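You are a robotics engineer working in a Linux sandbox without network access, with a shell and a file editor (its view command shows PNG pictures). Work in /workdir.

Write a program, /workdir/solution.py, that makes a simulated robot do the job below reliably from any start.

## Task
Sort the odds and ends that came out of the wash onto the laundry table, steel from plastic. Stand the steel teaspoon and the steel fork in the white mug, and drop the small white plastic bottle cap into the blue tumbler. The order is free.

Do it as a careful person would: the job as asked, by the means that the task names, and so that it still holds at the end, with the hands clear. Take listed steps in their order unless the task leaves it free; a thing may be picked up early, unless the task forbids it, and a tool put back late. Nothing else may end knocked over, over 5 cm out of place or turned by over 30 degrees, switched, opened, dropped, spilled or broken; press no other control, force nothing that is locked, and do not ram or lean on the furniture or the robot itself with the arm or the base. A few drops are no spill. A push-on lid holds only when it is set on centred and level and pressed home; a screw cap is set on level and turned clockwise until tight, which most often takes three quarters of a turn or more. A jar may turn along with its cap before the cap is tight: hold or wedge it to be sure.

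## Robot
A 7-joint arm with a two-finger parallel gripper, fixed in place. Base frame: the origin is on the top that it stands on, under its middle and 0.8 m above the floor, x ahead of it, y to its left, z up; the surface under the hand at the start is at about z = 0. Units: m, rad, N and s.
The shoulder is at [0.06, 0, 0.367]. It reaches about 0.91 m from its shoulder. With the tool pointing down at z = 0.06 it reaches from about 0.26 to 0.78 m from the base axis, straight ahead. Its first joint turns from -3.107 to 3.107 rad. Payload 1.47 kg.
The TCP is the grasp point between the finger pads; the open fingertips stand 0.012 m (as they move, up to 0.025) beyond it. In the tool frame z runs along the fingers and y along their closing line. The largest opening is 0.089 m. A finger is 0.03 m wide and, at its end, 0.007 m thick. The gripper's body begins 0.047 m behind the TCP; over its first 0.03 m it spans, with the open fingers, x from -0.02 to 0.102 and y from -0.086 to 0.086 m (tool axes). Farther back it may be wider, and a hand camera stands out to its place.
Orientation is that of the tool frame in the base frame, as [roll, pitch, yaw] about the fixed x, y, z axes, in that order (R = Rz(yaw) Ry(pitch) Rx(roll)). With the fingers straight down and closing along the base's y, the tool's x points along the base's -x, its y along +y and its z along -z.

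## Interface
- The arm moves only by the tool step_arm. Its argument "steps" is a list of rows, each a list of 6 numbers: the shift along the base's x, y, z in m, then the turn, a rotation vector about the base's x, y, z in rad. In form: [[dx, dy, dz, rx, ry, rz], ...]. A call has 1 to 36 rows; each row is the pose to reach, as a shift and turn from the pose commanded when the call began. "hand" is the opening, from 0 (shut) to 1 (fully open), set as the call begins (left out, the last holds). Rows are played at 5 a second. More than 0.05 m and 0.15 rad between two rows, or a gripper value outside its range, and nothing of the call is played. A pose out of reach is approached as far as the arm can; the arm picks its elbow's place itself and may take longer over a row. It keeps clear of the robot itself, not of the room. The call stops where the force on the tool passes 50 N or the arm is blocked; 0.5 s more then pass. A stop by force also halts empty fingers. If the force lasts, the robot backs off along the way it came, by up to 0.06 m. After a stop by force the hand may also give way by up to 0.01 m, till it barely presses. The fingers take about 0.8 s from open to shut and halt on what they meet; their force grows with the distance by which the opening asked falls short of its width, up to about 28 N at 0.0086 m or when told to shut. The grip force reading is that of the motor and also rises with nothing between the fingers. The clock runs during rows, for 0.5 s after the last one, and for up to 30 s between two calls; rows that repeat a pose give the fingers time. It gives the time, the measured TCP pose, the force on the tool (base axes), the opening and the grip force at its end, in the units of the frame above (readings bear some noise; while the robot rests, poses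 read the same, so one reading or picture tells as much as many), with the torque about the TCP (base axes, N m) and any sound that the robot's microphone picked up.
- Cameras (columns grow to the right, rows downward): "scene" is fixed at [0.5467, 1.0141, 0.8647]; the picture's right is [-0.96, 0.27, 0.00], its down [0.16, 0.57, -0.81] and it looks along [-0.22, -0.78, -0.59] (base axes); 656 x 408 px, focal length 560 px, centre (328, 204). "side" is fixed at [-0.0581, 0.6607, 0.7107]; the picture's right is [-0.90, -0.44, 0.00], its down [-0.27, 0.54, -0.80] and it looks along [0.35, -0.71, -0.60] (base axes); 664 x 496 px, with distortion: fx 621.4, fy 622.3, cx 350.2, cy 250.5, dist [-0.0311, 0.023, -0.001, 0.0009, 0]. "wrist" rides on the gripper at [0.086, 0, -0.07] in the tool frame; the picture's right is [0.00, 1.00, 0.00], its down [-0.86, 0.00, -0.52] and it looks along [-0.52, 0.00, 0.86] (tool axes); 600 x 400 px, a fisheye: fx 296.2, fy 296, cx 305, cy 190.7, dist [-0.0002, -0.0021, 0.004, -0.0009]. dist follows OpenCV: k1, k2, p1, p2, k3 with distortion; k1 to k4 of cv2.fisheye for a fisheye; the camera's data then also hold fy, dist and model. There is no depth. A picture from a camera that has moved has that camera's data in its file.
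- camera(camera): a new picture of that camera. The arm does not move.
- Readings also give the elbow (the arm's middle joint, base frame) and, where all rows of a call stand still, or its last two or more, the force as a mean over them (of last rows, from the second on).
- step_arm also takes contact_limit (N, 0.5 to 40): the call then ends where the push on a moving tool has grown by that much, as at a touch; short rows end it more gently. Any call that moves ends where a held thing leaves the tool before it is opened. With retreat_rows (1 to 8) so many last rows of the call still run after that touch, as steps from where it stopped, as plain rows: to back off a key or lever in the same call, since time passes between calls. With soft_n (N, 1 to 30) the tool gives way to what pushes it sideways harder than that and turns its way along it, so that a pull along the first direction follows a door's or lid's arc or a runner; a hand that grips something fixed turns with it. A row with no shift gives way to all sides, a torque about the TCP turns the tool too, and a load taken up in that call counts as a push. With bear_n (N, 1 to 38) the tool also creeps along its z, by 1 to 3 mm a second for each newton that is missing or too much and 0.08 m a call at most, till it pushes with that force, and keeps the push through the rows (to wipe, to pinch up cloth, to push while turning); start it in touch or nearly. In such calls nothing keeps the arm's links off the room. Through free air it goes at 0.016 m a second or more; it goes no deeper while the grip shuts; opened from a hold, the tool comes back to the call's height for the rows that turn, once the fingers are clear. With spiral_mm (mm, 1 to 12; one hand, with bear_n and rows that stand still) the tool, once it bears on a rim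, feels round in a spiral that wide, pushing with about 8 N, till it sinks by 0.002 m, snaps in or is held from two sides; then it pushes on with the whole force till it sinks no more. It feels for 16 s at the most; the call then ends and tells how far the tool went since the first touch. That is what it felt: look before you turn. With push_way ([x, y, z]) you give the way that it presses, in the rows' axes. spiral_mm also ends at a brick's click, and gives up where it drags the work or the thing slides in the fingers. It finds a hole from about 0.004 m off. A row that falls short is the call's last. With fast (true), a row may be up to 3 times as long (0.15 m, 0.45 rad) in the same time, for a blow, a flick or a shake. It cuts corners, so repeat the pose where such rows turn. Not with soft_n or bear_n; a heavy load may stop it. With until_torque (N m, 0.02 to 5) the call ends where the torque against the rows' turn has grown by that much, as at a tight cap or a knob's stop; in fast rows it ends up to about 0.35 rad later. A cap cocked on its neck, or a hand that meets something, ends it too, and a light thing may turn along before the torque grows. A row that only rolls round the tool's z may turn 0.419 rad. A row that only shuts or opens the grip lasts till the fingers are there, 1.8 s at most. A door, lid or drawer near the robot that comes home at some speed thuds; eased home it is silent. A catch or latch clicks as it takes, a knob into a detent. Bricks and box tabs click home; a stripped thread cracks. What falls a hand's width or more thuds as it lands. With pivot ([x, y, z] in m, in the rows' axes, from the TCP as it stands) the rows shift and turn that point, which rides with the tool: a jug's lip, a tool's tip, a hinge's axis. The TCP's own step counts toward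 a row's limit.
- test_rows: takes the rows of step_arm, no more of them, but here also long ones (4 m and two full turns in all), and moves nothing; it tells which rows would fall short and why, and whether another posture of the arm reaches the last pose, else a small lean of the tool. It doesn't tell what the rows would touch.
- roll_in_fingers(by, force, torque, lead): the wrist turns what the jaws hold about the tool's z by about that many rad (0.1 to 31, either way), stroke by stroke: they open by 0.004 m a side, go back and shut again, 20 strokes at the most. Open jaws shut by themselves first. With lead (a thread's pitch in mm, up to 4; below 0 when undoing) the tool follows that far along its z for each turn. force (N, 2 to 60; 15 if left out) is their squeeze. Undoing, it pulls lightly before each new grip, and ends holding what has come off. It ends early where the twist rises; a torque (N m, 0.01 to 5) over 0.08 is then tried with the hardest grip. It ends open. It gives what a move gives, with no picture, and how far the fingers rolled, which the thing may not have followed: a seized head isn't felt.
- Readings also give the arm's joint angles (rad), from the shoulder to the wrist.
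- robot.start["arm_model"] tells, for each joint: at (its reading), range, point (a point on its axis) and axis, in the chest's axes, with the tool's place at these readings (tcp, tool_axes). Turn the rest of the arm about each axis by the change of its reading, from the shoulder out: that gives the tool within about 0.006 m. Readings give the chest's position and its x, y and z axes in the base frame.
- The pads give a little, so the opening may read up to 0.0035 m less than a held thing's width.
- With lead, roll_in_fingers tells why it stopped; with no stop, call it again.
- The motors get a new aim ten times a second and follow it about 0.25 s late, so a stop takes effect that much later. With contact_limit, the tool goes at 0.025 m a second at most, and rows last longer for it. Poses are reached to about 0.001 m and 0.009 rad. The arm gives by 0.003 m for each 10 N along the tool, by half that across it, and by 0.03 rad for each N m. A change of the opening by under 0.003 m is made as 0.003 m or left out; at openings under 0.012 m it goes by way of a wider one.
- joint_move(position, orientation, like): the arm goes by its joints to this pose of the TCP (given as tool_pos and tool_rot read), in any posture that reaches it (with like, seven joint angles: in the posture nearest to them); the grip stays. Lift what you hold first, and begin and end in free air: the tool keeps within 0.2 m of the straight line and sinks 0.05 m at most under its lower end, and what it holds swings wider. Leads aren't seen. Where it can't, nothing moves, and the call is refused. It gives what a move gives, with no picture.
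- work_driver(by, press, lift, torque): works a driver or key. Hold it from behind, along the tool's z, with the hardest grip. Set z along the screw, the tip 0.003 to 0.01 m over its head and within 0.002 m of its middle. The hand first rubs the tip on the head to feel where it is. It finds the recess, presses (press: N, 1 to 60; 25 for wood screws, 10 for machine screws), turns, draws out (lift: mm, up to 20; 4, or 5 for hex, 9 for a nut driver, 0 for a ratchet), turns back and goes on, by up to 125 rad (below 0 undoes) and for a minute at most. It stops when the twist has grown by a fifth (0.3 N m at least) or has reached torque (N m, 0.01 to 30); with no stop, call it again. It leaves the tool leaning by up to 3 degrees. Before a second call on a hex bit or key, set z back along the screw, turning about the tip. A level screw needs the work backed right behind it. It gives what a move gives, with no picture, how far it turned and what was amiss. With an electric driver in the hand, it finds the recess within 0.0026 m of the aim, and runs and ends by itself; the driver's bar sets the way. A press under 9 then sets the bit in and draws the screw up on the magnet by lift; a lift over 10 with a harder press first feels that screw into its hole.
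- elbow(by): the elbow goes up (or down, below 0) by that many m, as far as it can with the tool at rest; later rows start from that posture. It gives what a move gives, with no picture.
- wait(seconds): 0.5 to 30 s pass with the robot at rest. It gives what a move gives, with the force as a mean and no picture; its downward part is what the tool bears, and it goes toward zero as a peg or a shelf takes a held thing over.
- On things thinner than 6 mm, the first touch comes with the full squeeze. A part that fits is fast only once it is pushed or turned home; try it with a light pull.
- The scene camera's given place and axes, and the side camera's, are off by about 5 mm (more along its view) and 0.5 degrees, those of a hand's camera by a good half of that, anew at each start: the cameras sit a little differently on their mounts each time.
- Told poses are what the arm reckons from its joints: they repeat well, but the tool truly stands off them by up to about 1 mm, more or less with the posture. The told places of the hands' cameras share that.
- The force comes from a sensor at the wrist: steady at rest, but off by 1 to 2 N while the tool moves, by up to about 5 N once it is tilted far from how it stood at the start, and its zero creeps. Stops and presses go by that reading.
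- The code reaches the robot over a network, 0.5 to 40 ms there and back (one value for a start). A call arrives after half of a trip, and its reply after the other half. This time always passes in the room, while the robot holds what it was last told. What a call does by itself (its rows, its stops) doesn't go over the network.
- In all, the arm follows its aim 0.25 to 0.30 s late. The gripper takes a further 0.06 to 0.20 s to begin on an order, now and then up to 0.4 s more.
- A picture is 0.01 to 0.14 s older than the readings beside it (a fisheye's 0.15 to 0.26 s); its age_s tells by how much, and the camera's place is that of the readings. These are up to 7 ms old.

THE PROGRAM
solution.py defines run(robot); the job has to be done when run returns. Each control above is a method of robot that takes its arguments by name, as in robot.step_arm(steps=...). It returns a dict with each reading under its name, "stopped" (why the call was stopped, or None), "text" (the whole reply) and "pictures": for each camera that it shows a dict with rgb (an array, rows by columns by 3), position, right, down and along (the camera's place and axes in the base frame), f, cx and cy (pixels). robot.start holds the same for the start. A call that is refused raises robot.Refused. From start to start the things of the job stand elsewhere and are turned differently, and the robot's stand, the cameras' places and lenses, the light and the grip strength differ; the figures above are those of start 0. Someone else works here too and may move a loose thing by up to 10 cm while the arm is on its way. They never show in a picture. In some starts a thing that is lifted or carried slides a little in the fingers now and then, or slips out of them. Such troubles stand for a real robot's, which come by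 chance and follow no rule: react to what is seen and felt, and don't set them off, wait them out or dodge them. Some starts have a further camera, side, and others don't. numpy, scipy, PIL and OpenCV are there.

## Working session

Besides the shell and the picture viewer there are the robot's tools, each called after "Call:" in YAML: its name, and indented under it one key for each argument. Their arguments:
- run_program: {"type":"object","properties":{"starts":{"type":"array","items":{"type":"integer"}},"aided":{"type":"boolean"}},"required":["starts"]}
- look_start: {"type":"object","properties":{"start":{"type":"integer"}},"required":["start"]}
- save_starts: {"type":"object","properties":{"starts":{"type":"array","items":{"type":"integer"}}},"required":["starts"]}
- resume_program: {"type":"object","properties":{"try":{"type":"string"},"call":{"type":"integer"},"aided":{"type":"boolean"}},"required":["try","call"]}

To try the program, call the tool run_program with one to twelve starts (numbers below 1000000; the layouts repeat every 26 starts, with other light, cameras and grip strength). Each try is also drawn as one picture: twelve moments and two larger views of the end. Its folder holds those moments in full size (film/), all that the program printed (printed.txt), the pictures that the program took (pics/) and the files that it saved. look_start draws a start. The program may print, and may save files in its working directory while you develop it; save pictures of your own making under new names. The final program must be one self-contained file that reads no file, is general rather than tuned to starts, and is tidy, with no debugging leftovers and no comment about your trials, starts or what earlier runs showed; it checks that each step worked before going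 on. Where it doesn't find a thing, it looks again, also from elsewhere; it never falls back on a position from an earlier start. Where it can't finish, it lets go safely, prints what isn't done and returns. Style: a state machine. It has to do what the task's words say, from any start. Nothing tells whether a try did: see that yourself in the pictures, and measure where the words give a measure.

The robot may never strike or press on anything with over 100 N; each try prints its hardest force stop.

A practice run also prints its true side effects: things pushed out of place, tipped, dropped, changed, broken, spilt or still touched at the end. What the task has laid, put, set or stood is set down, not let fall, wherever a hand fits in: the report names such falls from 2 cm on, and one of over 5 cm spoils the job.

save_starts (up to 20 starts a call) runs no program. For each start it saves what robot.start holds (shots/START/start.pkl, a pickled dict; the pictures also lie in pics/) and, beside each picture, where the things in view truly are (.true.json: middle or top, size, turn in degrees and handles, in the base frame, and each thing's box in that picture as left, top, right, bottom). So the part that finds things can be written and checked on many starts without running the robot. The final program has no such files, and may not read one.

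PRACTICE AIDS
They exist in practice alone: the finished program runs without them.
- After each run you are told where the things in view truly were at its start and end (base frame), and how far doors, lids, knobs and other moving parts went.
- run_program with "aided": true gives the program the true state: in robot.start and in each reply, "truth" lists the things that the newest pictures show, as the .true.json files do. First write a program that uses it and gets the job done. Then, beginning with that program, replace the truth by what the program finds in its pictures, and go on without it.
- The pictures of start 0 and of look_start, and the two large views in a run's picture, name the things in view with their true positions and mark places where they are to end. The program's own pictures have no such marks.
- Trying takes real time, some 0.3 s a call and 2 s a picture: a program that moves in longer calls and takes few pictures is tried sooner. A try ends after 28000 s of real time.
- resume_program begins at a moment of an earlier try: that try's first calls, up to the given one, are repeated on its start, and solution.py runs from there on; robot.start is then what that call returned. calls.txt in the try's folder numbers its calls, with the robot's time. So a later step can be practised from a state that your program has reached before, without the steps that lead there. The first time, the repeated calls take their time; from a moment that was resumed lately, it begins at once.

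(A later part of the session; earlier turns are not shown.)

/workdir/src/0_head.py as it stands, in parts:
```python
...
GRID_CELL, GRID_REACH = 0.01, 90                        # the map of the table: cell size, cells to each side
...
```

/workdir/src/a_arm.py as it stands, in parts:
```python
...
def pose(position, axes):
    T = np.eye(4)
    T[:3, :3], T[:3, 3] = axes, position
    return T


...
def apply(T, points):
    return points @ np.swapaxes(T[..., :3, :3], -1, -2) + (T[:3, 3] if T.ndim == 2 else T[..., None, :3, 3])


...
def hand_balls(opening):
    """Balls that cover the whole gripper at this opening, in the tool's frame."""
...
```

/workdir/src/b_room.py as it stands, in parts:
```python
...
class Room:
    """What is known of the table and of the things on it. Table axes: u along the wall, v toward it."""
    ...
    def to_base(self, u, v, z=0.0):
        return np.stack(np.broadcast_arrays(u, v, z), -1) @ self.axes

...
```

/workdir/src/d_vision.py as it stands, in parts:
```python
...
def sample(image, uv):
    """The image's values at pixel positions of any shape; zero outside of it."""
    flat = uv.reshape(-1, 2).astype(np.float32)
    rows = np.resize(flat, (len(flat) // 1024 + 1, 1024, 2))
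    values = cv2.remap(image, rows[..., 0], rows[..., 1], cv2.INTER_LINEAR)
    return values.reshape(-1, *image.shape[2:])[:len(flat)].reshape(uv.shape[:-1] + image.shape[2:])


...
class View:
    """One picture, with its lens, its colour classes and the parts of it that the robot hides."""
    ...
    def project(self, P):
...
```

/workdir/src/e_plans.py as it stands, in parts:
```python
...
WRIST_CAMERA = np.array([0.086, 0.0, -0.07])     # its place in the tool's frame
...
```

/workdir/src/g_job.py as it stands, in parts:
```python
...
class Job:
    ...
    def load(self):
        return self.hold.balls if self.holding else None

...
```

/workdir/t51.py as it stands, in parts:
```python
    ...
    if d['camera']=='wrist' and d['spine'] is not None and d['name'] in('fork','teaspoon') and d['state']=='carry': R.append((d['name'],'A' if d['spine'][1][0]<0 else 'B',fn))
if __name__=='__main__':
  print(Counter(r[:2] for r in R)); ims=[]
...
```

View /workdir/runs/062_start3019/film.png

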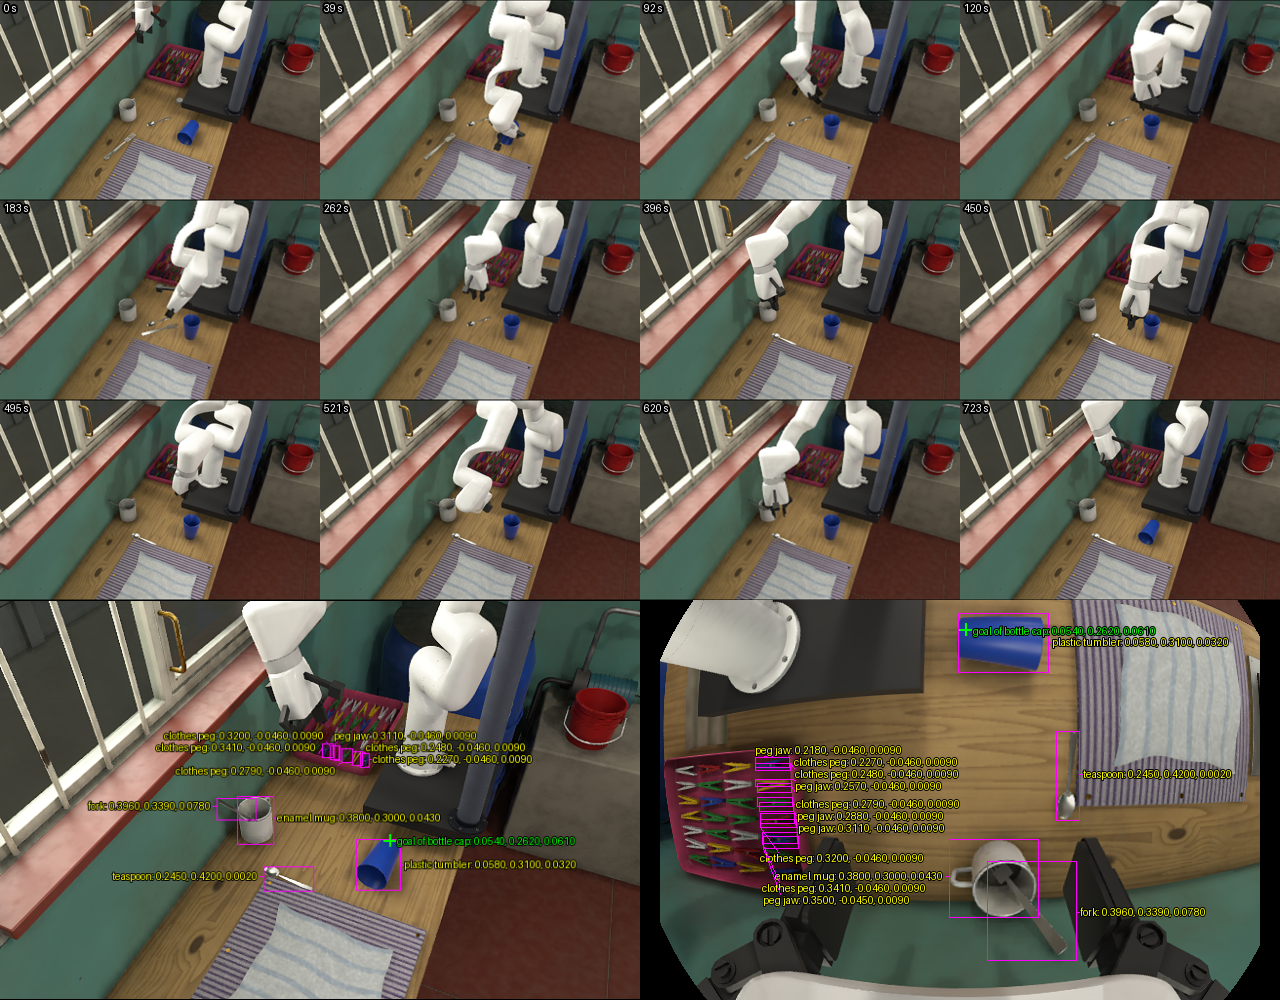

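```bash
cd /workdir; cat runs/062_start3019/printed.txt; ls runs/062_start3019/pics | grep png | tr '\n' ' '; sed -n 130,420p runs/062_start3019/calls.txt | awk '{printf "%s:%s:%s ",$1,$2,substr($4,1,2)}'; cat runs/062_start3019/pics/$(ls runs/062_start3019/pics | grep json | tail -1); cat chk.py
```

```text
teaspoon, grasp: the jaws shut to 0.0000 m, not to 0.0120 m
teaspoon, grasp: the jaws shut to 0.0000 m, not to 0.0120 m
teaspoon, drag: the hand did not arrive: stopped in row 2: the force on the tool passed its limit at 59 N (the readings are from after the stop); the commanded pose is now the measured one
teaspoon, verify: it is not to be seen in the mug
teaspoon, inspect: the teaspoon is not where it was
teaspoon, grasp: the jaws shut to 0.0000 m, not to 0.0120 m
teaspoon, grasp: the jaws shut to 0.0000 m, not to 0.0120 m
teaspoon, grasp: the jaws shut to 0.0000 m, not to 0.0120 m
The cap is in the tumbler.
The fork is in the mug.
Not done: the teaspoon was not seen to be in the mug.
The tumbler was found on its side, and has been laid back.
000_scene.png 000_side.png 000_wrist.png 008_wrist.png 015_wrist.png 019_wrist.png 025_wrist.png 049_wrist.png 053_wrist.png 056_wrist.png 064_wrist.png 076_scene.png 078_wrist.png 080_side.png 085_scene.png 087_wrist.png 089_side.png 097_wrist.png 101_wrist.png 104_wrist.png 109_wrist.png 116_wrist.png 129_wrist.png 132_wrist.png 135_wrist.png 142_wrist.png 150_wrist.png 160_scene.png 162_wrist.png 164_side.png 168_scene.png 170_wrist.png 172_side.png 178_wrist.png 183_wrist.png 186_wrist.png 192_wrist.png 200_wrist.png 211_wrist.png 214_wrist.png 217_wrist.png 223_wrist.png 228_wrist.png 235_wrist.png 238_wrist.png 241_wrist.png 249_wrist.png 258_wrist.png 261_wrist.png 264_wrist.png 275_wrist.png 277_scene.png 279_side.png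 282_wrist.png 284_scene.png 286_side.png 289_wrist.png 291_scene.png 293_side.png 297_wrist.png 299_scene.png 301_side.png 304_wrist.png 306_scene.png 308_side.png 311_wrist.png 313_scene.png 315_side.png 319_wrist.png 321_scene.png 323_side.png 326_wrist.png 328_scene.png 330_side.png 334_wrist.png 337_wrist.png 343_wrist.png 347_wrist.png 349_scene.png 351_side.png 354_wrist.png 356_scene.png 358_side.png 361_wrist.png 363_scene.png 365_side.png 368_wrist.png 370_scene.png 372_side.png 375_wrist.png 377_scene.png 379_side.png 382_wrist.png 384_scene.png 386_side.png 389_wrist.png 392_wrist.png 395_wrist.png 399_wrist.png 409_wrist.png 413_wrist.png 416_wrist.png 419_wrist.png 427_wrist.png 435_wrist.png 438_wrist.png 442_wrist.png 453_wrist.png 456_wrist.png 460_wrist.png 465_wrist.png 474_wrist.png 481_wrist.png 492_wrist.png 495_wrist.png 497_wrist.png 130:216.7:jo 131:218.0:jo 132:219.1:jo 133:220.1:wa 134:220.1:ca 135:221.2:wa 136:221.2:ca 137:222.2:wa 138:222.2:ca 139:227.2:st 140:230.6:st 141:231.6:wa 142:231.7:ca 143:232.7:wa 144:232.7:ca 145:233.7:wa 146:233.7:ca 147:235.0:st 148:236.0:wa 149:238.7:st 150:241.0:jo 151:242.0:wa 152:242.0:ca 153:246.4:jo 154:247.9:jo 155:248.9:wa 156:248.9:ca 157:252.4:jo 158:253.4:wa 159:253.4:ca 160:254.8:st 161:262.2:jo 162:264.2:jo 163:265.2:wa 164:265.2:ca 165:271.0:st 166:272.7:st 167:274.1:st 168:275.4:st 169:276.8:st 170:277.8:wa 171:277.8:ca 172:279.5:st 173:280.2:st 174:286.2:st 175:288.2:st 176:289.4:st 177:290.4:wa 178:292.9:st 179:294.5:jo 180:295.5:wa 181:295.5:ca 182:297.5:jo 183:298.5:wa 184:298.5:ca 185:301.5:jo 186:302.5:wa 187:302.5:ca 188:303.7:st 189:307.6:jo 190:308.5:jo 191:309.5:wa 192:309.5:ca 193:315.3:st 194:316.5:st 195:317.9:st 196:318.9:wa 197:318.9:ca 198:320.4:st 199:321.5:st 200:324.4:st 201:326.2:jo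 202:327.2:wa 203:327.2:ca 204:329.4:jo 205:330.4:wa 206:330.4:ca 207:333.5:jo 208:334.5:wa 209:334.5:ca 210:335.8:st 211:340.0:jo 212:341.8:jo 213:343.6:jo 214:345.5:jo 215:346.5:wa 216:346.5:ca 217:352.6:st 218:354.0:st 219:355.1:st 220:356.3:st 221:359.1:st 222:361.1:jo 223:362.1:wa 224:362.1:ca 225:364.2:jo 226:365.2:wa 227:365.2:ca 228:368.5:jo 229:369.5:wa 230:369.5:ca 231:371.2:st 232:377.6:jo 233:382.6:st 234:384.2:st 235:385.6:st 236:389.1:st 237:390.0:st 238:391.8:jo 239:392.8:wa 240:392.8:ca 241:395.5:wa 242:395.5:ca 243:397.4:wa 244:397.4:ca 245:400.1:jo 246:401.1:wa 247:401.1:ca 248:403.3:wa 249:403.4:ca 250:405.3:wa 251:405.3:ca 252:408.6:jo 253:409.6:wa 254:409.6:ca 255:411.7:wa 256:411.7:ca 257:413.6:wa 258:413.6:ca 259:417.6:jo 260:419.7:jo 261:420.7:wa 262:420.7:ca 263:422.9:wa 264:422.9:ca 265:424.8:wa 266:424.8:ca 267:427.8:jo 268:428.8:wa 269:428.8:ca 270:431.1:wa 271:431.1:ca 272:433.1:wa 273:433.1:ca 274:436.5:jo 275:437.5:wa 276:437.5:ca 277:439.7:wa 278:439.7:ca 279:441.7:wa 280:441.7:ca 281:445.3:jo 282:446.8:jo 283:447.8:wa 284:447.8:ca 285:449.9:wa 286:450.0:ca 287:452.0:wa 288:452.0:ca 289:455.1:jo 290:456.1:wa 291:456.1:ca 292:458.3:wa 293:458.3:ca 294:460.3:wa 295:460.3:ca 296:463.2:jo 297:464.8:jo 298:465.8:wa 299:465.8:ca 300:469.6:jo 301:470.6:wa 302:470.6:ca 303:474.5:jo 304:476.3:jo 305:478.1:jo 306:479.9:jo 307:480.9:wa 308:480.9:ca 309:483.8:jo 310:484.8:wa 311:484.8:ca 312:486.9:wa 313:486.9:ca 314:488.9:wa 315:488.9:ca 316:492.2:jo 317:493.2:wa 318:493.2:ca 319:495.4:wa 320:495.4:ca 321:497.4:wa 322:497.4:ca 323:500.8:jo 324:501.8:wa 325:501.8:ca 326:503.9:wa 327:504.0:ca 328:505.9:wa 329:505.9:ca 330:509.4:jo 331:510.5:wa 332:510.5:ca 333:512.7:wa 334:512.7:ca 335:514.6:wa 336:514.6:ca 337:517.9:jo 338:518.9:wa 339:518.9:ca 340:521.0:wa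 341:521.0:ca 342:523.0:wa 343:523.0:ca 344:526.2:jo 345:527.2:wa 346:527.2:ca 347:529.2:wa 348:529.2:ca 349:531.2:wa 350:531.2:ca 351:534.5:jo 352:535.5:wa 353:535.5:ca 354:538.6:jo 355:539.6:wa 356:539.6:ca 357:543.3:jo 358:544.3:wa 359:544.3:ca 360:546.0:st 361:549.5:jo 362:550.5:wa 363:550.5:ca 364:557.5:st 365:558.9:st 366:560.2:st 367:561.4:st 368:562.8:st 369:565.5:st 370:567.0:jo 371:568.0:wa 372:568.0:ca 373:571.1:jo 374:572.5:jo 375:573.6:wa 376:573.6:ca 377:576.7:jo 378:577.7:wa 379:577.7:ca 380:581.5:jo 381:582.5:wa 382:582.5:ca 383:584.6:st 384:588.7:jo 385:590.5:jo 386:592.4:jo 387:594.5:jo 388:595.5:wa 389:595.5:ca 390:601.5:st 391:602.9:st 392:604.3:st 393:605.4:st 394:608.2:st 395:610.2:jo 396:611.2:wa 397:611.2:ca 398:613.2:jo 399:614.2:wa 400:614.2:ca 401:619.2:jo 402:620.2:wa 403:620.2:ca 404:622.7:st 405:627.7:jo 406:632.8:st 407:634.6:st 408:636.0:st 409:638.9:st 410:642.0:st 411:644.0:jo 412:645.7:jo 413:646.7:wa 414:646.7:ca 415:649.5:jo 416:650.6:wa 417:650.6:ca 418:655.0:jo 419:656.0:wa 420:656.0:ca {"position": [0.1965, 0.2608, 0.4207], "right": [0.0033, 1.0, 0.0002], "down": [0.9865, -0.0033, 0.1639], "along": [0.1639, -0.0003, -0.9865], "f": 296.2, "cx": 305.0, "cy": 190.7, "fy": 296.0, "dist": [-0.0002, -0.0021, 0.004, -0.0009], "model": "fisheye", "age_s": 0.201}# chk.py RUN:tx,ty,mx,my ... -> pics/chk.png : last view into the tumbler, last view into the mug, last film frame
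from lib import *
import sys,glob,json
rows=[]
for a in sys.argv[1:]:
    run,xy=a.split(':'); tx,ty,mx,my=map(float,xy.split(','))
    d=sorted(glob.glob(f'runs/*{run}'))[-1]; tiles=[]
    for (x,y,z,r) in ((tx,ty,0.105,0.06),(mx,my,0.085,0.09)):
        best=None
        for fn in sorted(glob.glob(d+'/pics/*_wrist.png')):
            j=json.load(open(fn[:-3]+'json')); j['rgb']=cv2.imread(fn); p=np.array(j['position']); w=p-(x,y,z)
            if w[2]/np.linalg.norm(w)<0.95: continue
            v=View(j,np.array([[0,0,5,0.01]])); c=v.project(np.array([x,y,z*0.7]))
            if 30<c[0]<570 and 30<c[1]<300: best=(fn,j['rgb'],c,r*j['f']/np.linalg.norm(w))
        if best is None: tiles.append(np.zeros((220,220,3),np.uint8)); continue
        fn,im,c,h=best; t=cv2.resize(cv2.getRectSubPix(im,(int(2*h),int(2*h)),tuple(map(float,c))),(220,220),interpolation=cv2.INTER_CUBIC)
        cv2.putText(t,run[-4:]+' '+fn[-13:-10],(3,14),0,0.5,(0,255,255),1); tiles.append(t)
    f=cv2.imread(d+'/film.png'); tiles.append(cv2.resize(f[600:,:640],(352,220),interpolation=cv2.INTER_AREA))
    rows.append(np.hstack(tiles))
if len(rows)%2: rows.append(rows[0]*0)
n=len(rows)//2
cv2.imwrite('pics/chk.png',np.hstack([np.vstack(rows[:n]),np.vstack(rows[n:])]))
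```

```bash
cd /workdir && python - <<'EOF'
import cv2,numpy as np,json
n='186 192 200 211 214 217 223 228 235 241 249 258 264 275 334 337 343 399 409 427'.split()
T=[]
for k in n:
    im=cv2.resize(cv2.imread(f'runs/062_start3019/pics/{k}_wrist.png'),(390,260),interpolation=cv2.INTER_AREA); j=json.load(open(f'runs/062_start3019/pics/{k}_wrist.json'))
    cv2.putText(im,k+' '+str(np.round(j['position'],2)),(3,16),0,0.5,(0,255,255),1); T.append(im)
cv2.imwrite('pics/m.png',np.vstack([np.hstack(T[i:i+4]) for i in range(0,20,4)]))
EOF
sed -n 135,200p src/e_plans.py; sed -n 226,252p src/e_plans.py
```

```text
        halfway = utensil.turned(skew / 2, from_end)
        if room.gap(np.vstack([turned.points(), halfway.points()]), (name,)).min() < min(before, 0.004):
            continue
        for degrees, flip in product(pitches, (False, True)):
            if degrees and abs(np.tan(skew)) > 0.3 * abs(np.tan(np.radians(degrees))):
                continue          # the raised edge of a finger would wedge over the handle
            T = pinch_pose(utensil.spot(from_end), turned.yaw, np.radians(degrees), flip, PINCH_OPENING)
            if degrees == skew == 0:
                T = shifted(T, 0.006 * heading(turned.yaw))
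            cost = (12 * abs(from_end - spots[0]) + (2.5 + 0.07 * abs(degrees)) * abs(skew)
                    + np.interp(degrees, (-50, -10, 0, 10, 50), (2.8, 0.9, 0, 0.6, 1.6)))
            yield from holds_at(T, turned, utensil.handle[1], PINCH_OPENING, cost, room, name)


def handle_holds(room, name, utensil):
    """Holds near the handle's end, from which the utensil can be stood in the mug."""
    spots = np.r_[0.012, np.arange(0.006, utensil.length - 0.095, 0.011)]
    return utensil_holds(room, name, utensil, spots, (0,), (-10, 0, 10, 20, 30, 40))


def seated_holds(room, name, utensil):
    """Upright pinches near the handle's end that are then made deeper.

    On the table the pads catch only the handle's thin edges. So the hand rolls back onto the fingers' rear corner:
    the front corner raises the utensil, and the table pushes the end that sticks out behind in between the pads."""
    behind, span = min(0.022, utensil.length - 0.116), 2 * FINGER_HALF_WIDTH

    def back_about(from_end, angle):
        point, R = utensil.spot(from_end) * (1, 1, 0), turn(heading(utensil.yaw - np.pi / 2), angle)
        return pose(point - R @ point, R)

    for hold, cost in utensil_holds(room, name, utensil, (behind + FINGER_HALF_WIDTH - 0.006,), (0,), (0,)):
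        for roll in np.radians((38, 30)):
            T, turned = hold.line[-1], roll - np.arcsin(np.sin(roll) * span / (span + behind))
            rolled = [shifted(back_about(behind, roll * share) @ T, 0.001 * UP) for share in (1 / 3, 2 / 3, 1)]
            seated = replace(hold, seated=np.linalg.inv(T) @ back_about(behind + span, turned) @ T)
            way_out = approach(rolled[-1], hold.width, (hold.line[0] - hold.line[-2])[:3, 3], seated.balls)[-2::-2]
            yield replace(seated, onward=rolled + way_out), cost - 2 * roll


def shifting_holds(room, name, utensil):
    """Holds anywhere on the handle, good for laying the utensil where there is more room."""
    spots = np.arange(utensil.handle[0] - 0.026, 0.005, -0.014)
    return utensil_holds(room, name, utensil, spots, (0, 15, -15), range(-45, 46, 15))


def shifts(room, name, hold, places):
    """This hold with onward poses that skim the utensil over the table to each of the places, with their costs."""
    old, T = hold.thing, hold.line[-1]
    for new, cost in places:
        angle = (new.yaw - old.yaw + np.pi) % (2 * np.pi) - np.pi
        end = hold.laid_as(new)
        across = np.array([pose(T[:3, 3] + (end - T)[:3, 3] * share + 0.011 * UP, turn(UP, angle * share) @ T[:3, :3])
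                           for share in np.linspace(0, 1, 10)])
        swept = apply(across, hold.in_tool(old.points()))
        gaps = np.minimum(room.gap(swept, (name,)), room.wood_gap(swept)).min(1)
        if (gaps >= np.minimum(gaps[0] + 0.002 * np.arange(10), 0.01) - 0.001).all():
            yield replace(hold, onward=[*across, end, *approach(end, PINCH_OPENING)[-2::-2]]), cost


def cap_holds(room, name, cap):
    ways = np.radians(range(0, 360, 15)) if cap.lying is None else cap.lying + np.radians([0, 180, 10, -10, 170, 190])
    for way, degrees in product(ways, (0, 12, 24, 36, 48, 60, -12, -24, -36)):
        pitch = np.radians(degrees)
        T = pinch_pose(cap.at, way, pitch, False, 2 * cap.rim)
        T = shifted(T, 0.003 * UP + heading(way) * np.clip(-0.04 * pitch, -0.009, 0.009))


def drags(room, name):
    """Lines that set the shut fingertips on a flat thing, draw it toward more room and rise again."""
    thing = room.things[name]
    if isinstance(thing, Utensil):
        spots = thing.spot(np.linspace(0.012, thing.length - 0.015, 6)) + 0.002 * UP
    else:
        spots = [thing.grip_spot + thing.points()[:, 2].max() * UP]
    for spot in spots:
        shifts = 0.06 * heading(np.arange(12) * np.pi / 6)
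        swept = thing.points() + shifts[:, None, None] * np.linspace(0, 1, 5)[:, None, None]
        gaps = room.gap(swept, (name,)).min(-1)
        free = (gaps.min(1) > np.minimum(gaps[:, 0], 0.006) - 0.001) & room.on_table(swept[:, -1]).all(1)
        gains = room.gap(spot + shifts + 0.08 * UP, (name,)) - room.gap(spot + 0.08 * UP, (name,))
        best = [i for i in np.argsort(-gains) if free[i] and gains[i] > 0.015][:4]
        for way, degrees, side in product(np.radians(np.arange(0, 360, 20)), range(0, 61, 15), range(4)):
            R = pinch_pose(spot, way, np.radians(degrees), False, 0.0)[:3, :3] @ turn(UP, side * np.pi / 2)
            edge = -np.sign(R[2, :2].round(2)) * (FINGER_HALF_WIDTH, 0.007)
            T = pose(spot - R @ np.r_[edge, finger_reach(0.0)], R)
            if stand_gap(apply(T, BODY_BALLS[:, :3])).min() > 0.02:
                for i in best:
                    line = approach(T, 0.0, -R[:, 2]) + [shifted(T, shifts[i] / 2)]
                    line += approach(shifted(T, shifts[i]), 0.0, UP - 0.3 * R[:, 2])[::-1]
                    yield line, 0.01 * degrees - 20 * gains[i]
```

View /workdir/pics/m.png

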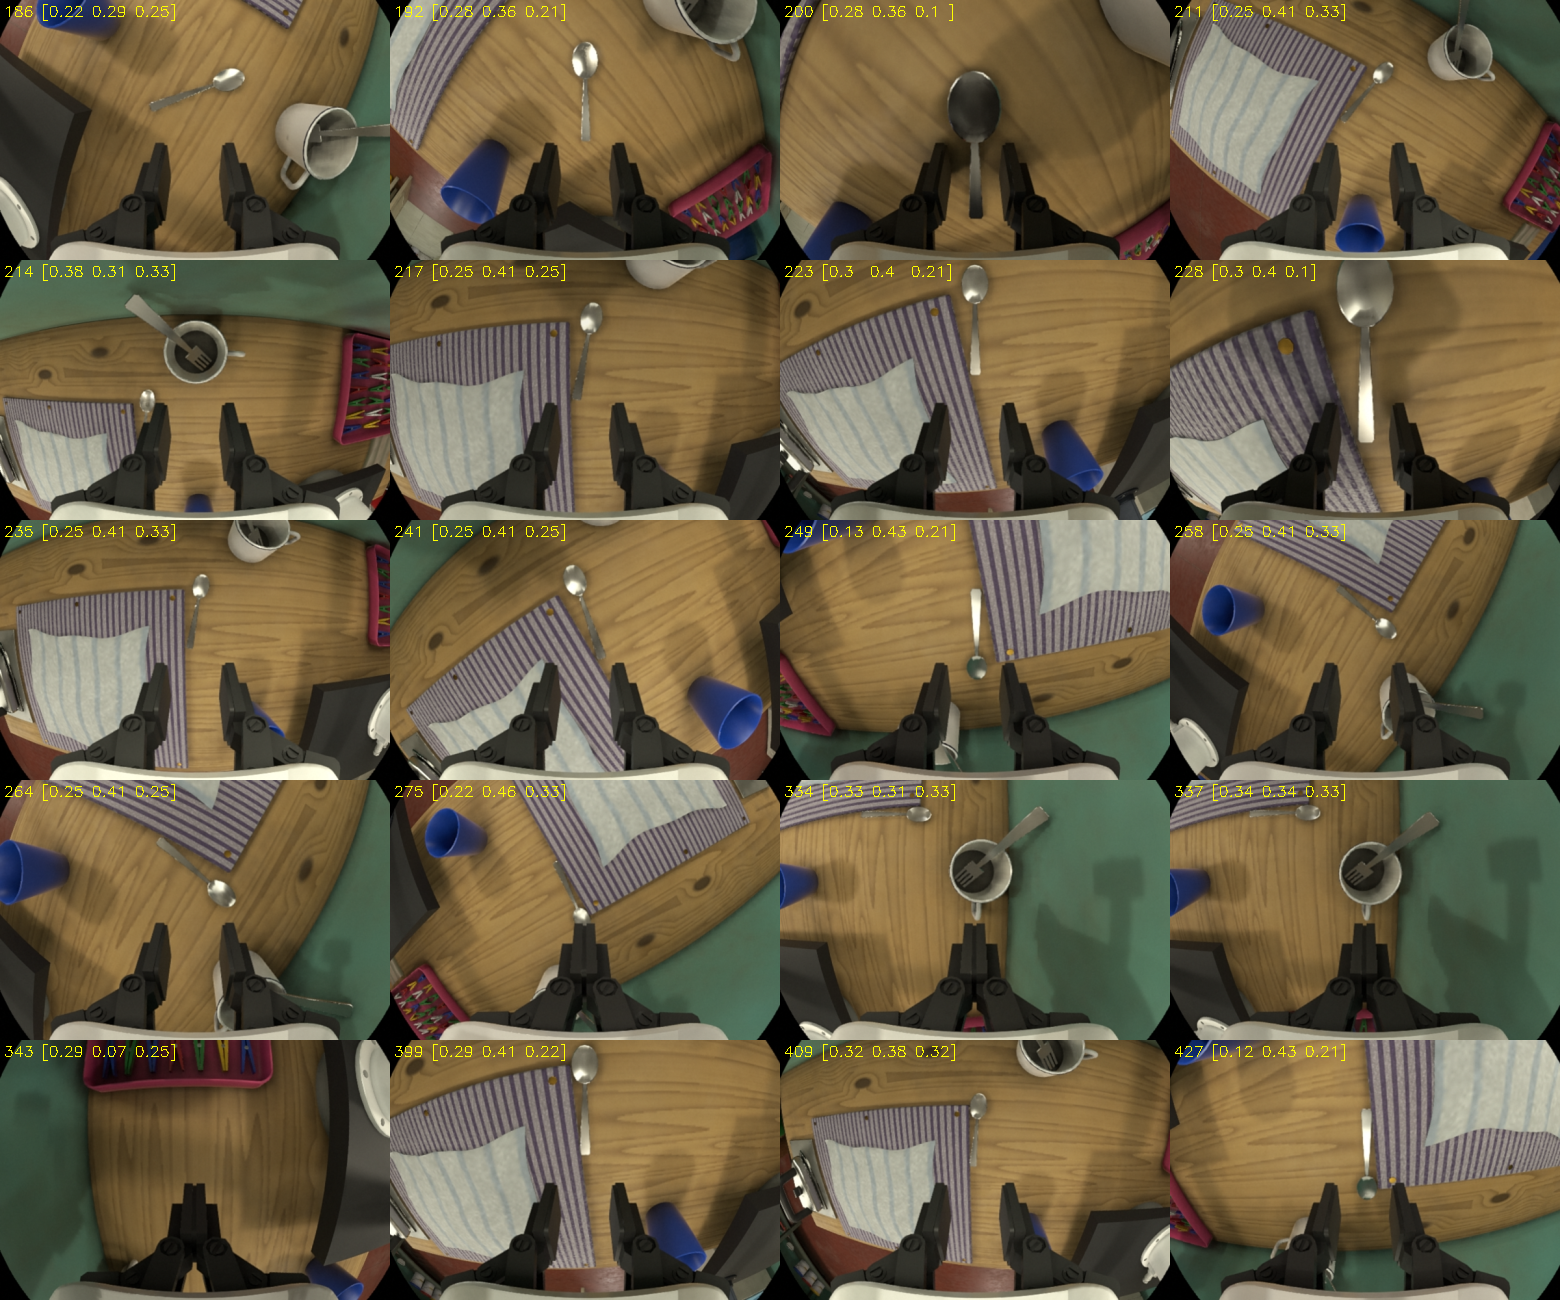

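```bash
cd /workdir; sed -n 1,175p src/d_vision.py; cat lib.py | head -60
```

```text
# ---------------------------------------------------------------- seeing

def ramp(x, zero, one):
    return np.clip((x - zero) / (one - zero), 0, 1).astype(np.float32)


def sample(image, uv):
    """The image's values at pixel positions of any shape; zero outside of it."""
    flat = uv.reshape(-1, 2).astype(np.float32)
    rows = np.resize(flat, (len(flat) // 1024 + 1, 1024, 2))
    values = cv2.remap(image, rows[..., 0], rows[..., 1], cv2.INTER_LINEAR)
    return values.reshape(-1, *image.shape[2:])[:len(flat)].reshape(uv.shape[:-1] + image.shape[2:])


def tints(rgb):
    """Log colour ratios (red to green, blue to green) and log brightness."""
    log = np.log(np.asarray(rgb, np.float32) + 6)
    return np.stack([log[..., 0] - log[..., 1], log[..., 2] - log[..., 1]], -1), log.mean(-1)


class View:
    """One picture, with its lens, its colour classes and the parts of it that the robot hides."""

    def __init__(self, picture, robot_balls):
        self.rgb = np.ascontiguousarray(picture["rgb"][..., :3], np.uint8)
        self.position = np.array(picture["position"], float)
        self.axes = np.array([picture["right"], picture["down"], picture["along"]], float)
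        self.told = self.position, self.axes
        self.focal = np.array([picture["f"], picture.get("fy", picture["f"])])
        self.centre = np.array([picture["cx"], picture["cy"]])
        self.dist = np.array(picture.get("dist", np.zeros(5)), float)
        self.fisheye = picture.get("model") == "fisheye"
        self.open = self.unhidden(robot_balls)
        self.smooth = cv2.GaussianBlur(self.rgb.astype(np.float32), (0, 0), 0.7)
        hue, strength, value = np.moveaxis(cv2.cvtColor(self.smooth / 255, cv2.COLOR_RGB2HSV), -1, 0)
        lit = value > 0.08
        self.maps = {name: (mask & lit).astype(np.float32) for name, mask in {
            "wood": (hue > 22) & (hue < 55) & (strength > 0.28),
            "green": (hue > 100) & (hue < 200) & (strength > 0.12),
            "pink": (hue > 315) & (hue < 352) & (strength > 0.45)}.items()}

    def remount(self, offset):
        """Shifts and turns the camera from its told place, in its own axes."""
        position, axes = self.told
        self.position, self.axes = position + offset[:3] @ axes, Rotation.from_rotvec(offset[3:]).as_matrix().T @ axes

    def project(self, P):
        x, y, z = np.moveaxis((P - self.position) @ self.axes.T, -1, 0)
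        k = self.dist
        if self.fisheye:
            r = np.hypot(x, y) + 1e-12
            angle = np.arctan2(r, z)
            scale = angle * np.polyval([*k[3::-1], 1], np.minimum(angle, 1.4) ** 2) / r
            a, b = x * scale, y * scale
        else:
            a, b = x / np.maximum(z, 1e-3), y / np.maximum(z, 1e-3)
            r2 = a * a + b * b
            scale = np.polyval([k[4], k[1], k[0], 1], np.minimum(r2, 1))
            a, b = (a * scale + 2 * k[2] * a * b + k[3] * (r2 + 2 * a * a),
                    b * scale + 2 * k[3] * a * b + k[2] * (r2 + 2 * b * b))
        return np.stack([a, b], -1) * self.focal + self.centre

    def unhidden(self, balls, step=4):
        """1 where the picture shows neither the robot nor the lens's dark corners."""
        height, width = self.rgb.shape[:2]
        columns, rows = np.meshgrid(np.arange(step / 2, width, step), np.arange(step / 2, height, step))
        flat = (np.stack([columns, rows], -1) - self.centre) / self.focal
        r = np.linalg.norm(flat, axis=-1, keepdims=True) + 1e-9
        angle = r if self.fisheye else np.arctan(r)
        rays = np.concatenate([flat / r * np.sin(angle), np.cos(angle)], -1) @ self.axes
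        balls = np.vstack([balls, [(0.06, 0, z, 0.062 if z < 0.13 else 0.054) for z in np.arange(0.11, 0.4, 0.03)],
                           [(-0.1, 0.17, z, 0.038) for z in np.arange(0.11, 0.8, 0.03)]])
        to = balls[:, :3] - self.position
        distance = np.linalg.norm(to, axis=1)
        seen = distance > balls[:, 3] + 0.01
        spread = np.arcsin(balls[seen, 3] / distance[seen]) + 0.012
        hidden = (rays @ unit(to[seen]).T > np.cos(spread)).any(-1) | (angle[..., 0] > 1.05)
        crossings = (np.array(PLATE)[:, None, None] - self.position) / np.where(rays == 0, 1e-9, rays)
        enter, leave = crossings.min(0).max(-1), crossings.max(0).min(-1)
        hidden |= (enter < leave + 0.004) & (leave > 0)
        return cv2.resize((~hidden).astype(np.float32), (width, height), interpolation=cv2.INTER_NEAREST)

    def balance(self, room):
        """Adds the colour classes that depend on the light; the table's wood is the grey card."""
        u, v = np.meshgrid(np.arange(-0.2, 0.7, 0.01), room.wall - np.arange(0.01, TABLE_DEPTH, 0.01))
        uv = self.project(room.to_base(u, v))
        wood = sample(self.smooth, uv)[sample(self.maps["wood"] * self.open, uv) > 0.9]
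        wood_tint, wood_light = (np.median(x, 0) for x in tints(wood if len(wood) > 30 else [(150, 120, 70)]))
        tint, light = tints(self.smooth)
        red, blue = np.moveaxis(tint - (wood_tint - WOOD_TINT), -1, 0)
        # Glossy sides mirror the table, so both classes reach some way toward the wood's colour.
        warm = np.clip((red * WOOD_TINT[0] + blue * WOOD_TINT[1]) / (WOOD_TINT @ WOOD_TINT), 0, 0.3)
        self.maps["white"] = (ramp(np.hypot(red - warm * WOOD_TINT[0], blue - warm * WOOD_TINT[1]), 0.28, 0.12)
                              * ramp(light - wood_light, -1.25, -0.85))
        # The mat's pale stripes are not white; they lie between purple ones.
        disc = cv2.getStructuringElement(cv2.MORPH_ELLIPSE, (int(0.01 * self.focal[0] / self.position[2]) | 1,) * 2)
        self.maps["white"] *= 1 - cv2.morphologyEx(ramp(red + blue, 0.03, 0.12), cv2.MORPH_CLOSE, disc)
        self.maps["blue"] = ramp(np.minimum(blue, (blue - red) / 1.6), 0.2, 0.4)
        self.maps["faint blue"] = ramp(blue, -0.3, 0.05) * ramp(blue - red, -0.5, -0.1)
        return self

    def without(self, things, grow=2):
        """The open part of the picture, less what these things cover."""
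        covered = np.zeros(self.open.shape, np.uint8)
        for thing in things:
            hull = cv2.convexHull(np.clip(self.project(thing.points()), -2000, 2000).round().astype(np.int32))
            cv2.fillConvexPoly(covered, hull, 1)
        return self.open * (1 - cv2.dilate(covered, np.ones((2 * grow + 1,) * 2, np.uint8)))

    def share_of(self, colour, P):
        """The share of each row of points that shows this colour, and the share that is in sight at all."""
        uv = self.project(P)
        seen = sample(self.open, uv)
        return (sample(self.maps[colour], uv) * seen).sum(-1) / (seen.sum(-1) + 1e-6), seen.mean(-1)

    def share_seen(self, thing, others=()):
        return sample(self.without(others), self.project(thing.points())).mean()

    def error_at(self, point):
        """How far off a place that is read from this view may be."""
        return 0.011 * np.sum((point - self.position) ** 2) / self.position[2]


def find_wall(views, near=None):
    """Angle and distance of the line where the wood meets the green wall, and how much of it was seen."""
    def best(angles, distances, gap):
        angle, distance, u = np.meshgrid(angles, distances, np.arange(-0.1, 0.9, 0.01), indexing="ij")
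        line = heading(angle) * distance[..., None] + heading(angle + np.pi / 2) * u[..., None]
        votes = sum((1 if view.fisheye else 0.3)
                    * (sample(view.maps["wood"], view.project(line - gap * heading(angle)))
                       * sample(view.maps["green"], view.project(line + gap * heading(angle)))).sum(-1)
                    for view in views)
        i, j = np.unravel_index(cv2.GaussianBlur(votes, (3, 3), 0).argmax(), votes.shape)
        return angles[i], distances[j], votes[i, j]

    angle, distance = near or best(np.radians(np.arange(-180, 180, 2.0)), np.arange(0.25, 0.7, 0.01), 0.02)[:2]
    return best(angle + np.radians(np.arange(-3, 3.1, 0.25)), distance + np.arange(-0.03, 0.031, 0.002), 0.005)


def find_tray(views, room):
    """The box, in table axes, round the pink tray, or None. It errs on the large side."""
    u, v = np.meshgrid(np.arange(-0.6, 0.9, 0.004), room.wall - np.arange(0, TABLE_DEPTH, 0.004))
    votes = looks = 1e-3
    for view in views:
        uv, weight = view.project(room.to_base(u, v, TRAY_HEIGHT)), 3 if view.fisheye else 1
        votes = votes + weight * sample(view.maps["pink"] * view.open, uv)
        looks = looks + weight * sample(view.open, uv)
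    mask = cv2.morphologyEx(((votes > 0.4 * looks) & (looks > 0.5)).astype(np.uint8), cv2.MORPH_CLOSE, np.ones((5, 5)))
    count, labels, stats, _ = cv2.connectedComponentsWithStats(cv2.morphologyEx(mask, cv2.MORPH_OPEN, np.ones((3, 3))))
    if count < 2 or stats[1:, cv2.CC_STAT_AREA].max() < 250:
        return None
    patch = labels == 1 + stats[1:, cv2.CC_STAT_AREA].argmax()
    return np.array([(u[patch].min() - 0.05, v[patch].min(), -1), (u[patch].max(), room.wall, TRAY_HEIGHT + 0.004)])


def fit_tray(views, room):
    """The tray's box with its two sides toward the work set where the best views show them."""
    box = room.tray.copy()
    for corner, axis, outward in ((1, 0, 1), (0, 1, -1)):
        edges = box[corner, axis] + outward * np.arange(-0.08, 0.04, 0.001)
        along = box[1 - corner, 1 - axis] - outward * np.linspace(-0.04, -0.17, 30)
        u, v = (edges[:, None], along)[::1 - 2 * axis]
        found = []
        for view in views:
            (foot, seen), (rim, _) = (view.share_of("pink", room.to_base(u, v, z)) for z in (0.005, TRAY_HEIGHT))
            if min(foot.max(), rim.max()) > 0.7:
                last = min(np.flatnonzero(foot > 0.5)[-1], np.flatnonzero(rim > 0.5)[-1])
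                if last < len(edges) - 8 and seen[last:last + 8].min() > 0.4:
                    found.append((view.error_at(room.to_base(u, v).mean((0, 1))), edges[last]))
        if found:
            box[corner, axis] = np.median([edge for _, edge in sorted(found)[:3]]) + outward * 0.003
    return box


def climb(score, start, steps):
import glob as _g
for _f in sorted(_g.glob('/workdir/src/*.py')): exec(compile(open(_f).read(),_f,'exec'))
from dev import load,starts,save,tile,pic
np.set_printoptions(precision=3,suppress=True,linewidth=200)
NAMES={'tumbler':'plastic tumbler','mug':'enamel mug','cap':'bottle cap','fork':'fork','teaspoon':'teaspoon'}
def rballs(arm,q,op):
    F=arm.frames(q); hb=hand_balls(op)
    return np.vstack([np.c_[arm.link_balls(F)[0],LINK_BALLS[:,4]],np.c_[apply(F[0,6]@arm.tool,hb[:,:3]),hb[:,3]]])
def layout(l):
    T={}
    for s in starts():
        if s%26==l: T.update(load(s)[1])
    out={}
    for n,t in NAMES.items():
        if t in T:
            c=T[t]['centre']; yaw=np.radians(T[t]['yaw'])
            if n=='mug': c=np.array(c)-0.0147*heading(yaw); out[n]=replace(SHAPES[n],at=tuple(c[:2]),ears=(yaw-0.26,yaw,yaw+0.26))
            elif n in('fork','teaspoon'): out[n]=replace(SHAPES[n],at=tuple(c[:2]),yaw=yaw)
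            else: out[n]=replace(SHAPES[n],at=tuple(c[:2]),lying=(np.radians(94) if c[2]<0.05 and n=='tumbler' else None))
    if 'mug' not in out and 'mug' in T:
        yaw=np.radians(T['mug']['yaw']); out['mug']=replace(SHAPES['mug'],at=tuple(T['mug']['top'][:2]),ears=(yaw-0.26,yaw,yaw+0.26))
    return out
import pickle
def look(fn):
    d=pickle.load(open(fn,'rb')); r=d['room']; room=Room(r['angle'],r['wall']); room.tray=None if r['tray'] is None else np.array(r['tray'])
    room.things={n:replace(SHAPES[n],**{k:v for k,v in t.items() if hasattr(SHAPES[n],k)}) for n,t in r['things'].items()}
    v=View(d['picture'],d['balls'])
    if 'offset' in d:
        room.standing={n:Standing(*x) for n,x in r['standing'].items()}; room.wood=r['wood']; room.wood_depth=r['wood_depth']
        if v.fisheye: v.remount(d['offset'])
    return v.balance(room),room,d
def looks(run): return sorted(_g.glob(f'/workdir/runs/{run}*/look_*.pkl'))
```

```bash
cd /workdir && cat > t59.py <<'EOF'
# wood maps at the end of aided runs, in table axes
from lib import *
import glob,pickle
T=[]
for d in sorted(glob.glob('runs/04[3678]_*')+glob.glob('runs/058*')+glob.glob('runs/061*')):
    fs=sorted(glob.glob(d+'/look_*.pkl'))
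    if not fs: continue
    r=pickle.load(open(fs[-1],'rb'))['room']
    u,v=np.meshgrid(np.arange(-0.2,0.85,0.005),np.arange(0,-0.6,-0.005)); P=np.stack([u,v+r['wall'],0*u],-1)@r['axes']
    c=(P[...,:2]/GRID_CELL+GRID_REACH).round().astype(int).clip(0,179)
    im=np.stack([r['wood'][c[...,0],c[...,1]]*255,(r['wood_depth'][c[...,0],c[...,1]]>0)*160,(r['wood_depth'][c[...,0],c[...,1]]>0.025)*255],-1).astype(np.uint8)
    im[:,126]=(0,255,0); im=cv2.resize(im,None,fx=1.5,fy=1.5,interpolation=0); cv2.putText(im,d[-13:],(3,170),0,0.45,(255,255,255),1); T.append(im)
while len(T)%5: T.append(T[0]*0)
cv2.imwrite('pics/m.png',np.vstack([np.hstack(T[i:i+5]) for i in range(0,len(T),5)]))
EOF
python t59.py
```

```text
(no output)
```

View /workdir/pics/m.png

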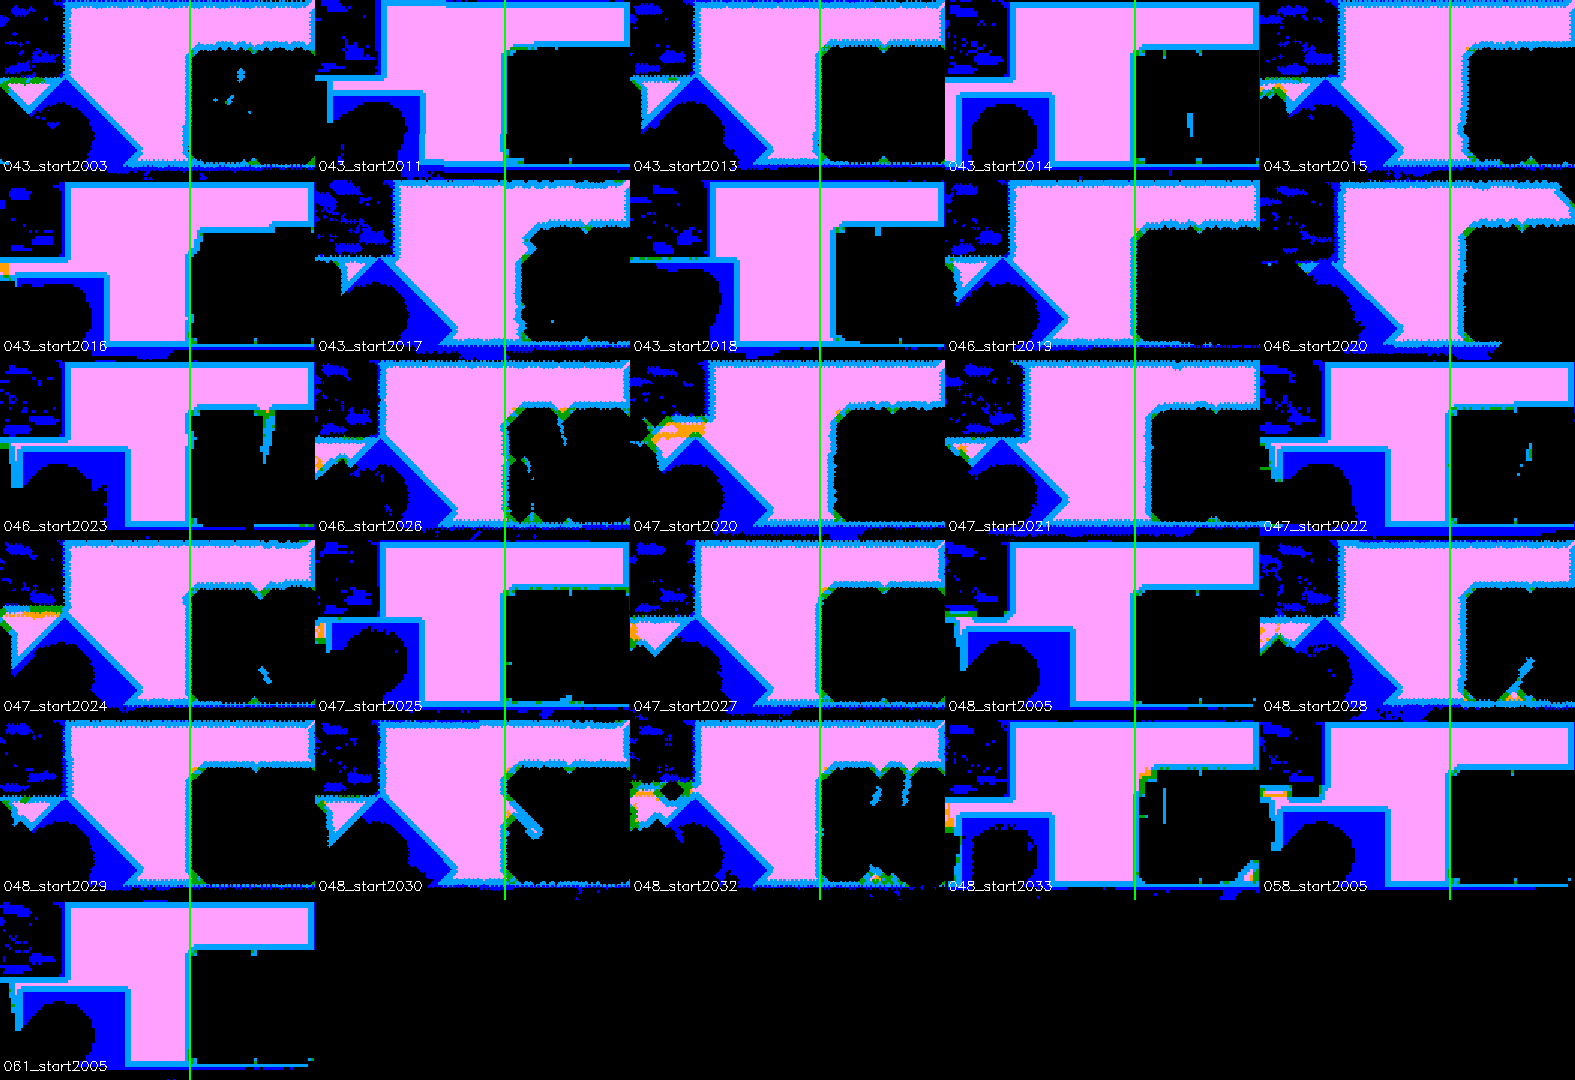

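```bash
cd /workdir && cat > t60.py <<'EOF'
from lib import *
import glob,json
def pv(fn):
    j=json.load(open(fn[:-3]+'json')); j['rgb']=cv2.imread(fn)[...,::-1]
    if j.get('model')=='fisheye':
        A=np.array([j['right'],j['down'],j['along']]); C=np.array([[0,1,0],[-0.857,0,-0.515],[-0.515,0,0.857]]); R=A.T@C
        T=pose(np.array(j['position'])-R@WRIST_CAMERA,R); hb=hand_balls(0.06); b=np.c_[apply(T,hb[:,:3]),hb[:,3]+0.004]
    else: b=np.array([[0,0,5,0.01]])
    return View(j,b)
if __name__=='__main__':
    u,v=np.meshgrid(np.arange(0.1,0.85,0.005),np.arange(0,-0.6,-0.005)); room=Room(0,0.446); P=room.to_base(u,v+room.wall); T=[]
    for fn in sorted(glob.glob('runs/062_start3019/pics/*.png')):
        if int(fn.split('/')[-1][:3])>200: break
        V=pv(fn); uv=V.project(P); im=sample(V.rgb,uv); w=sample(V.maps['wood']*V.open,uv)>0.9
        im[w]=im[w]//2+(0,120,0); im=np.ascontiguousarray(im[...,::-1]); im=cv2.resize(im,None,fx=1.3,fy=1.3); cv2.putText(im,fn[-13:-4],(3,150),0,0.45,(0,255,255),1); T.append(im)
    while len(T)%8: T.append(T[0]*0)
    cv2.imwrite('pics/m.png',np.vstack([np.hstack(T[i:i+8]) for i in range(0,len(T),8)]))
EOF
python t60.py
```

```text
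(no output)
```

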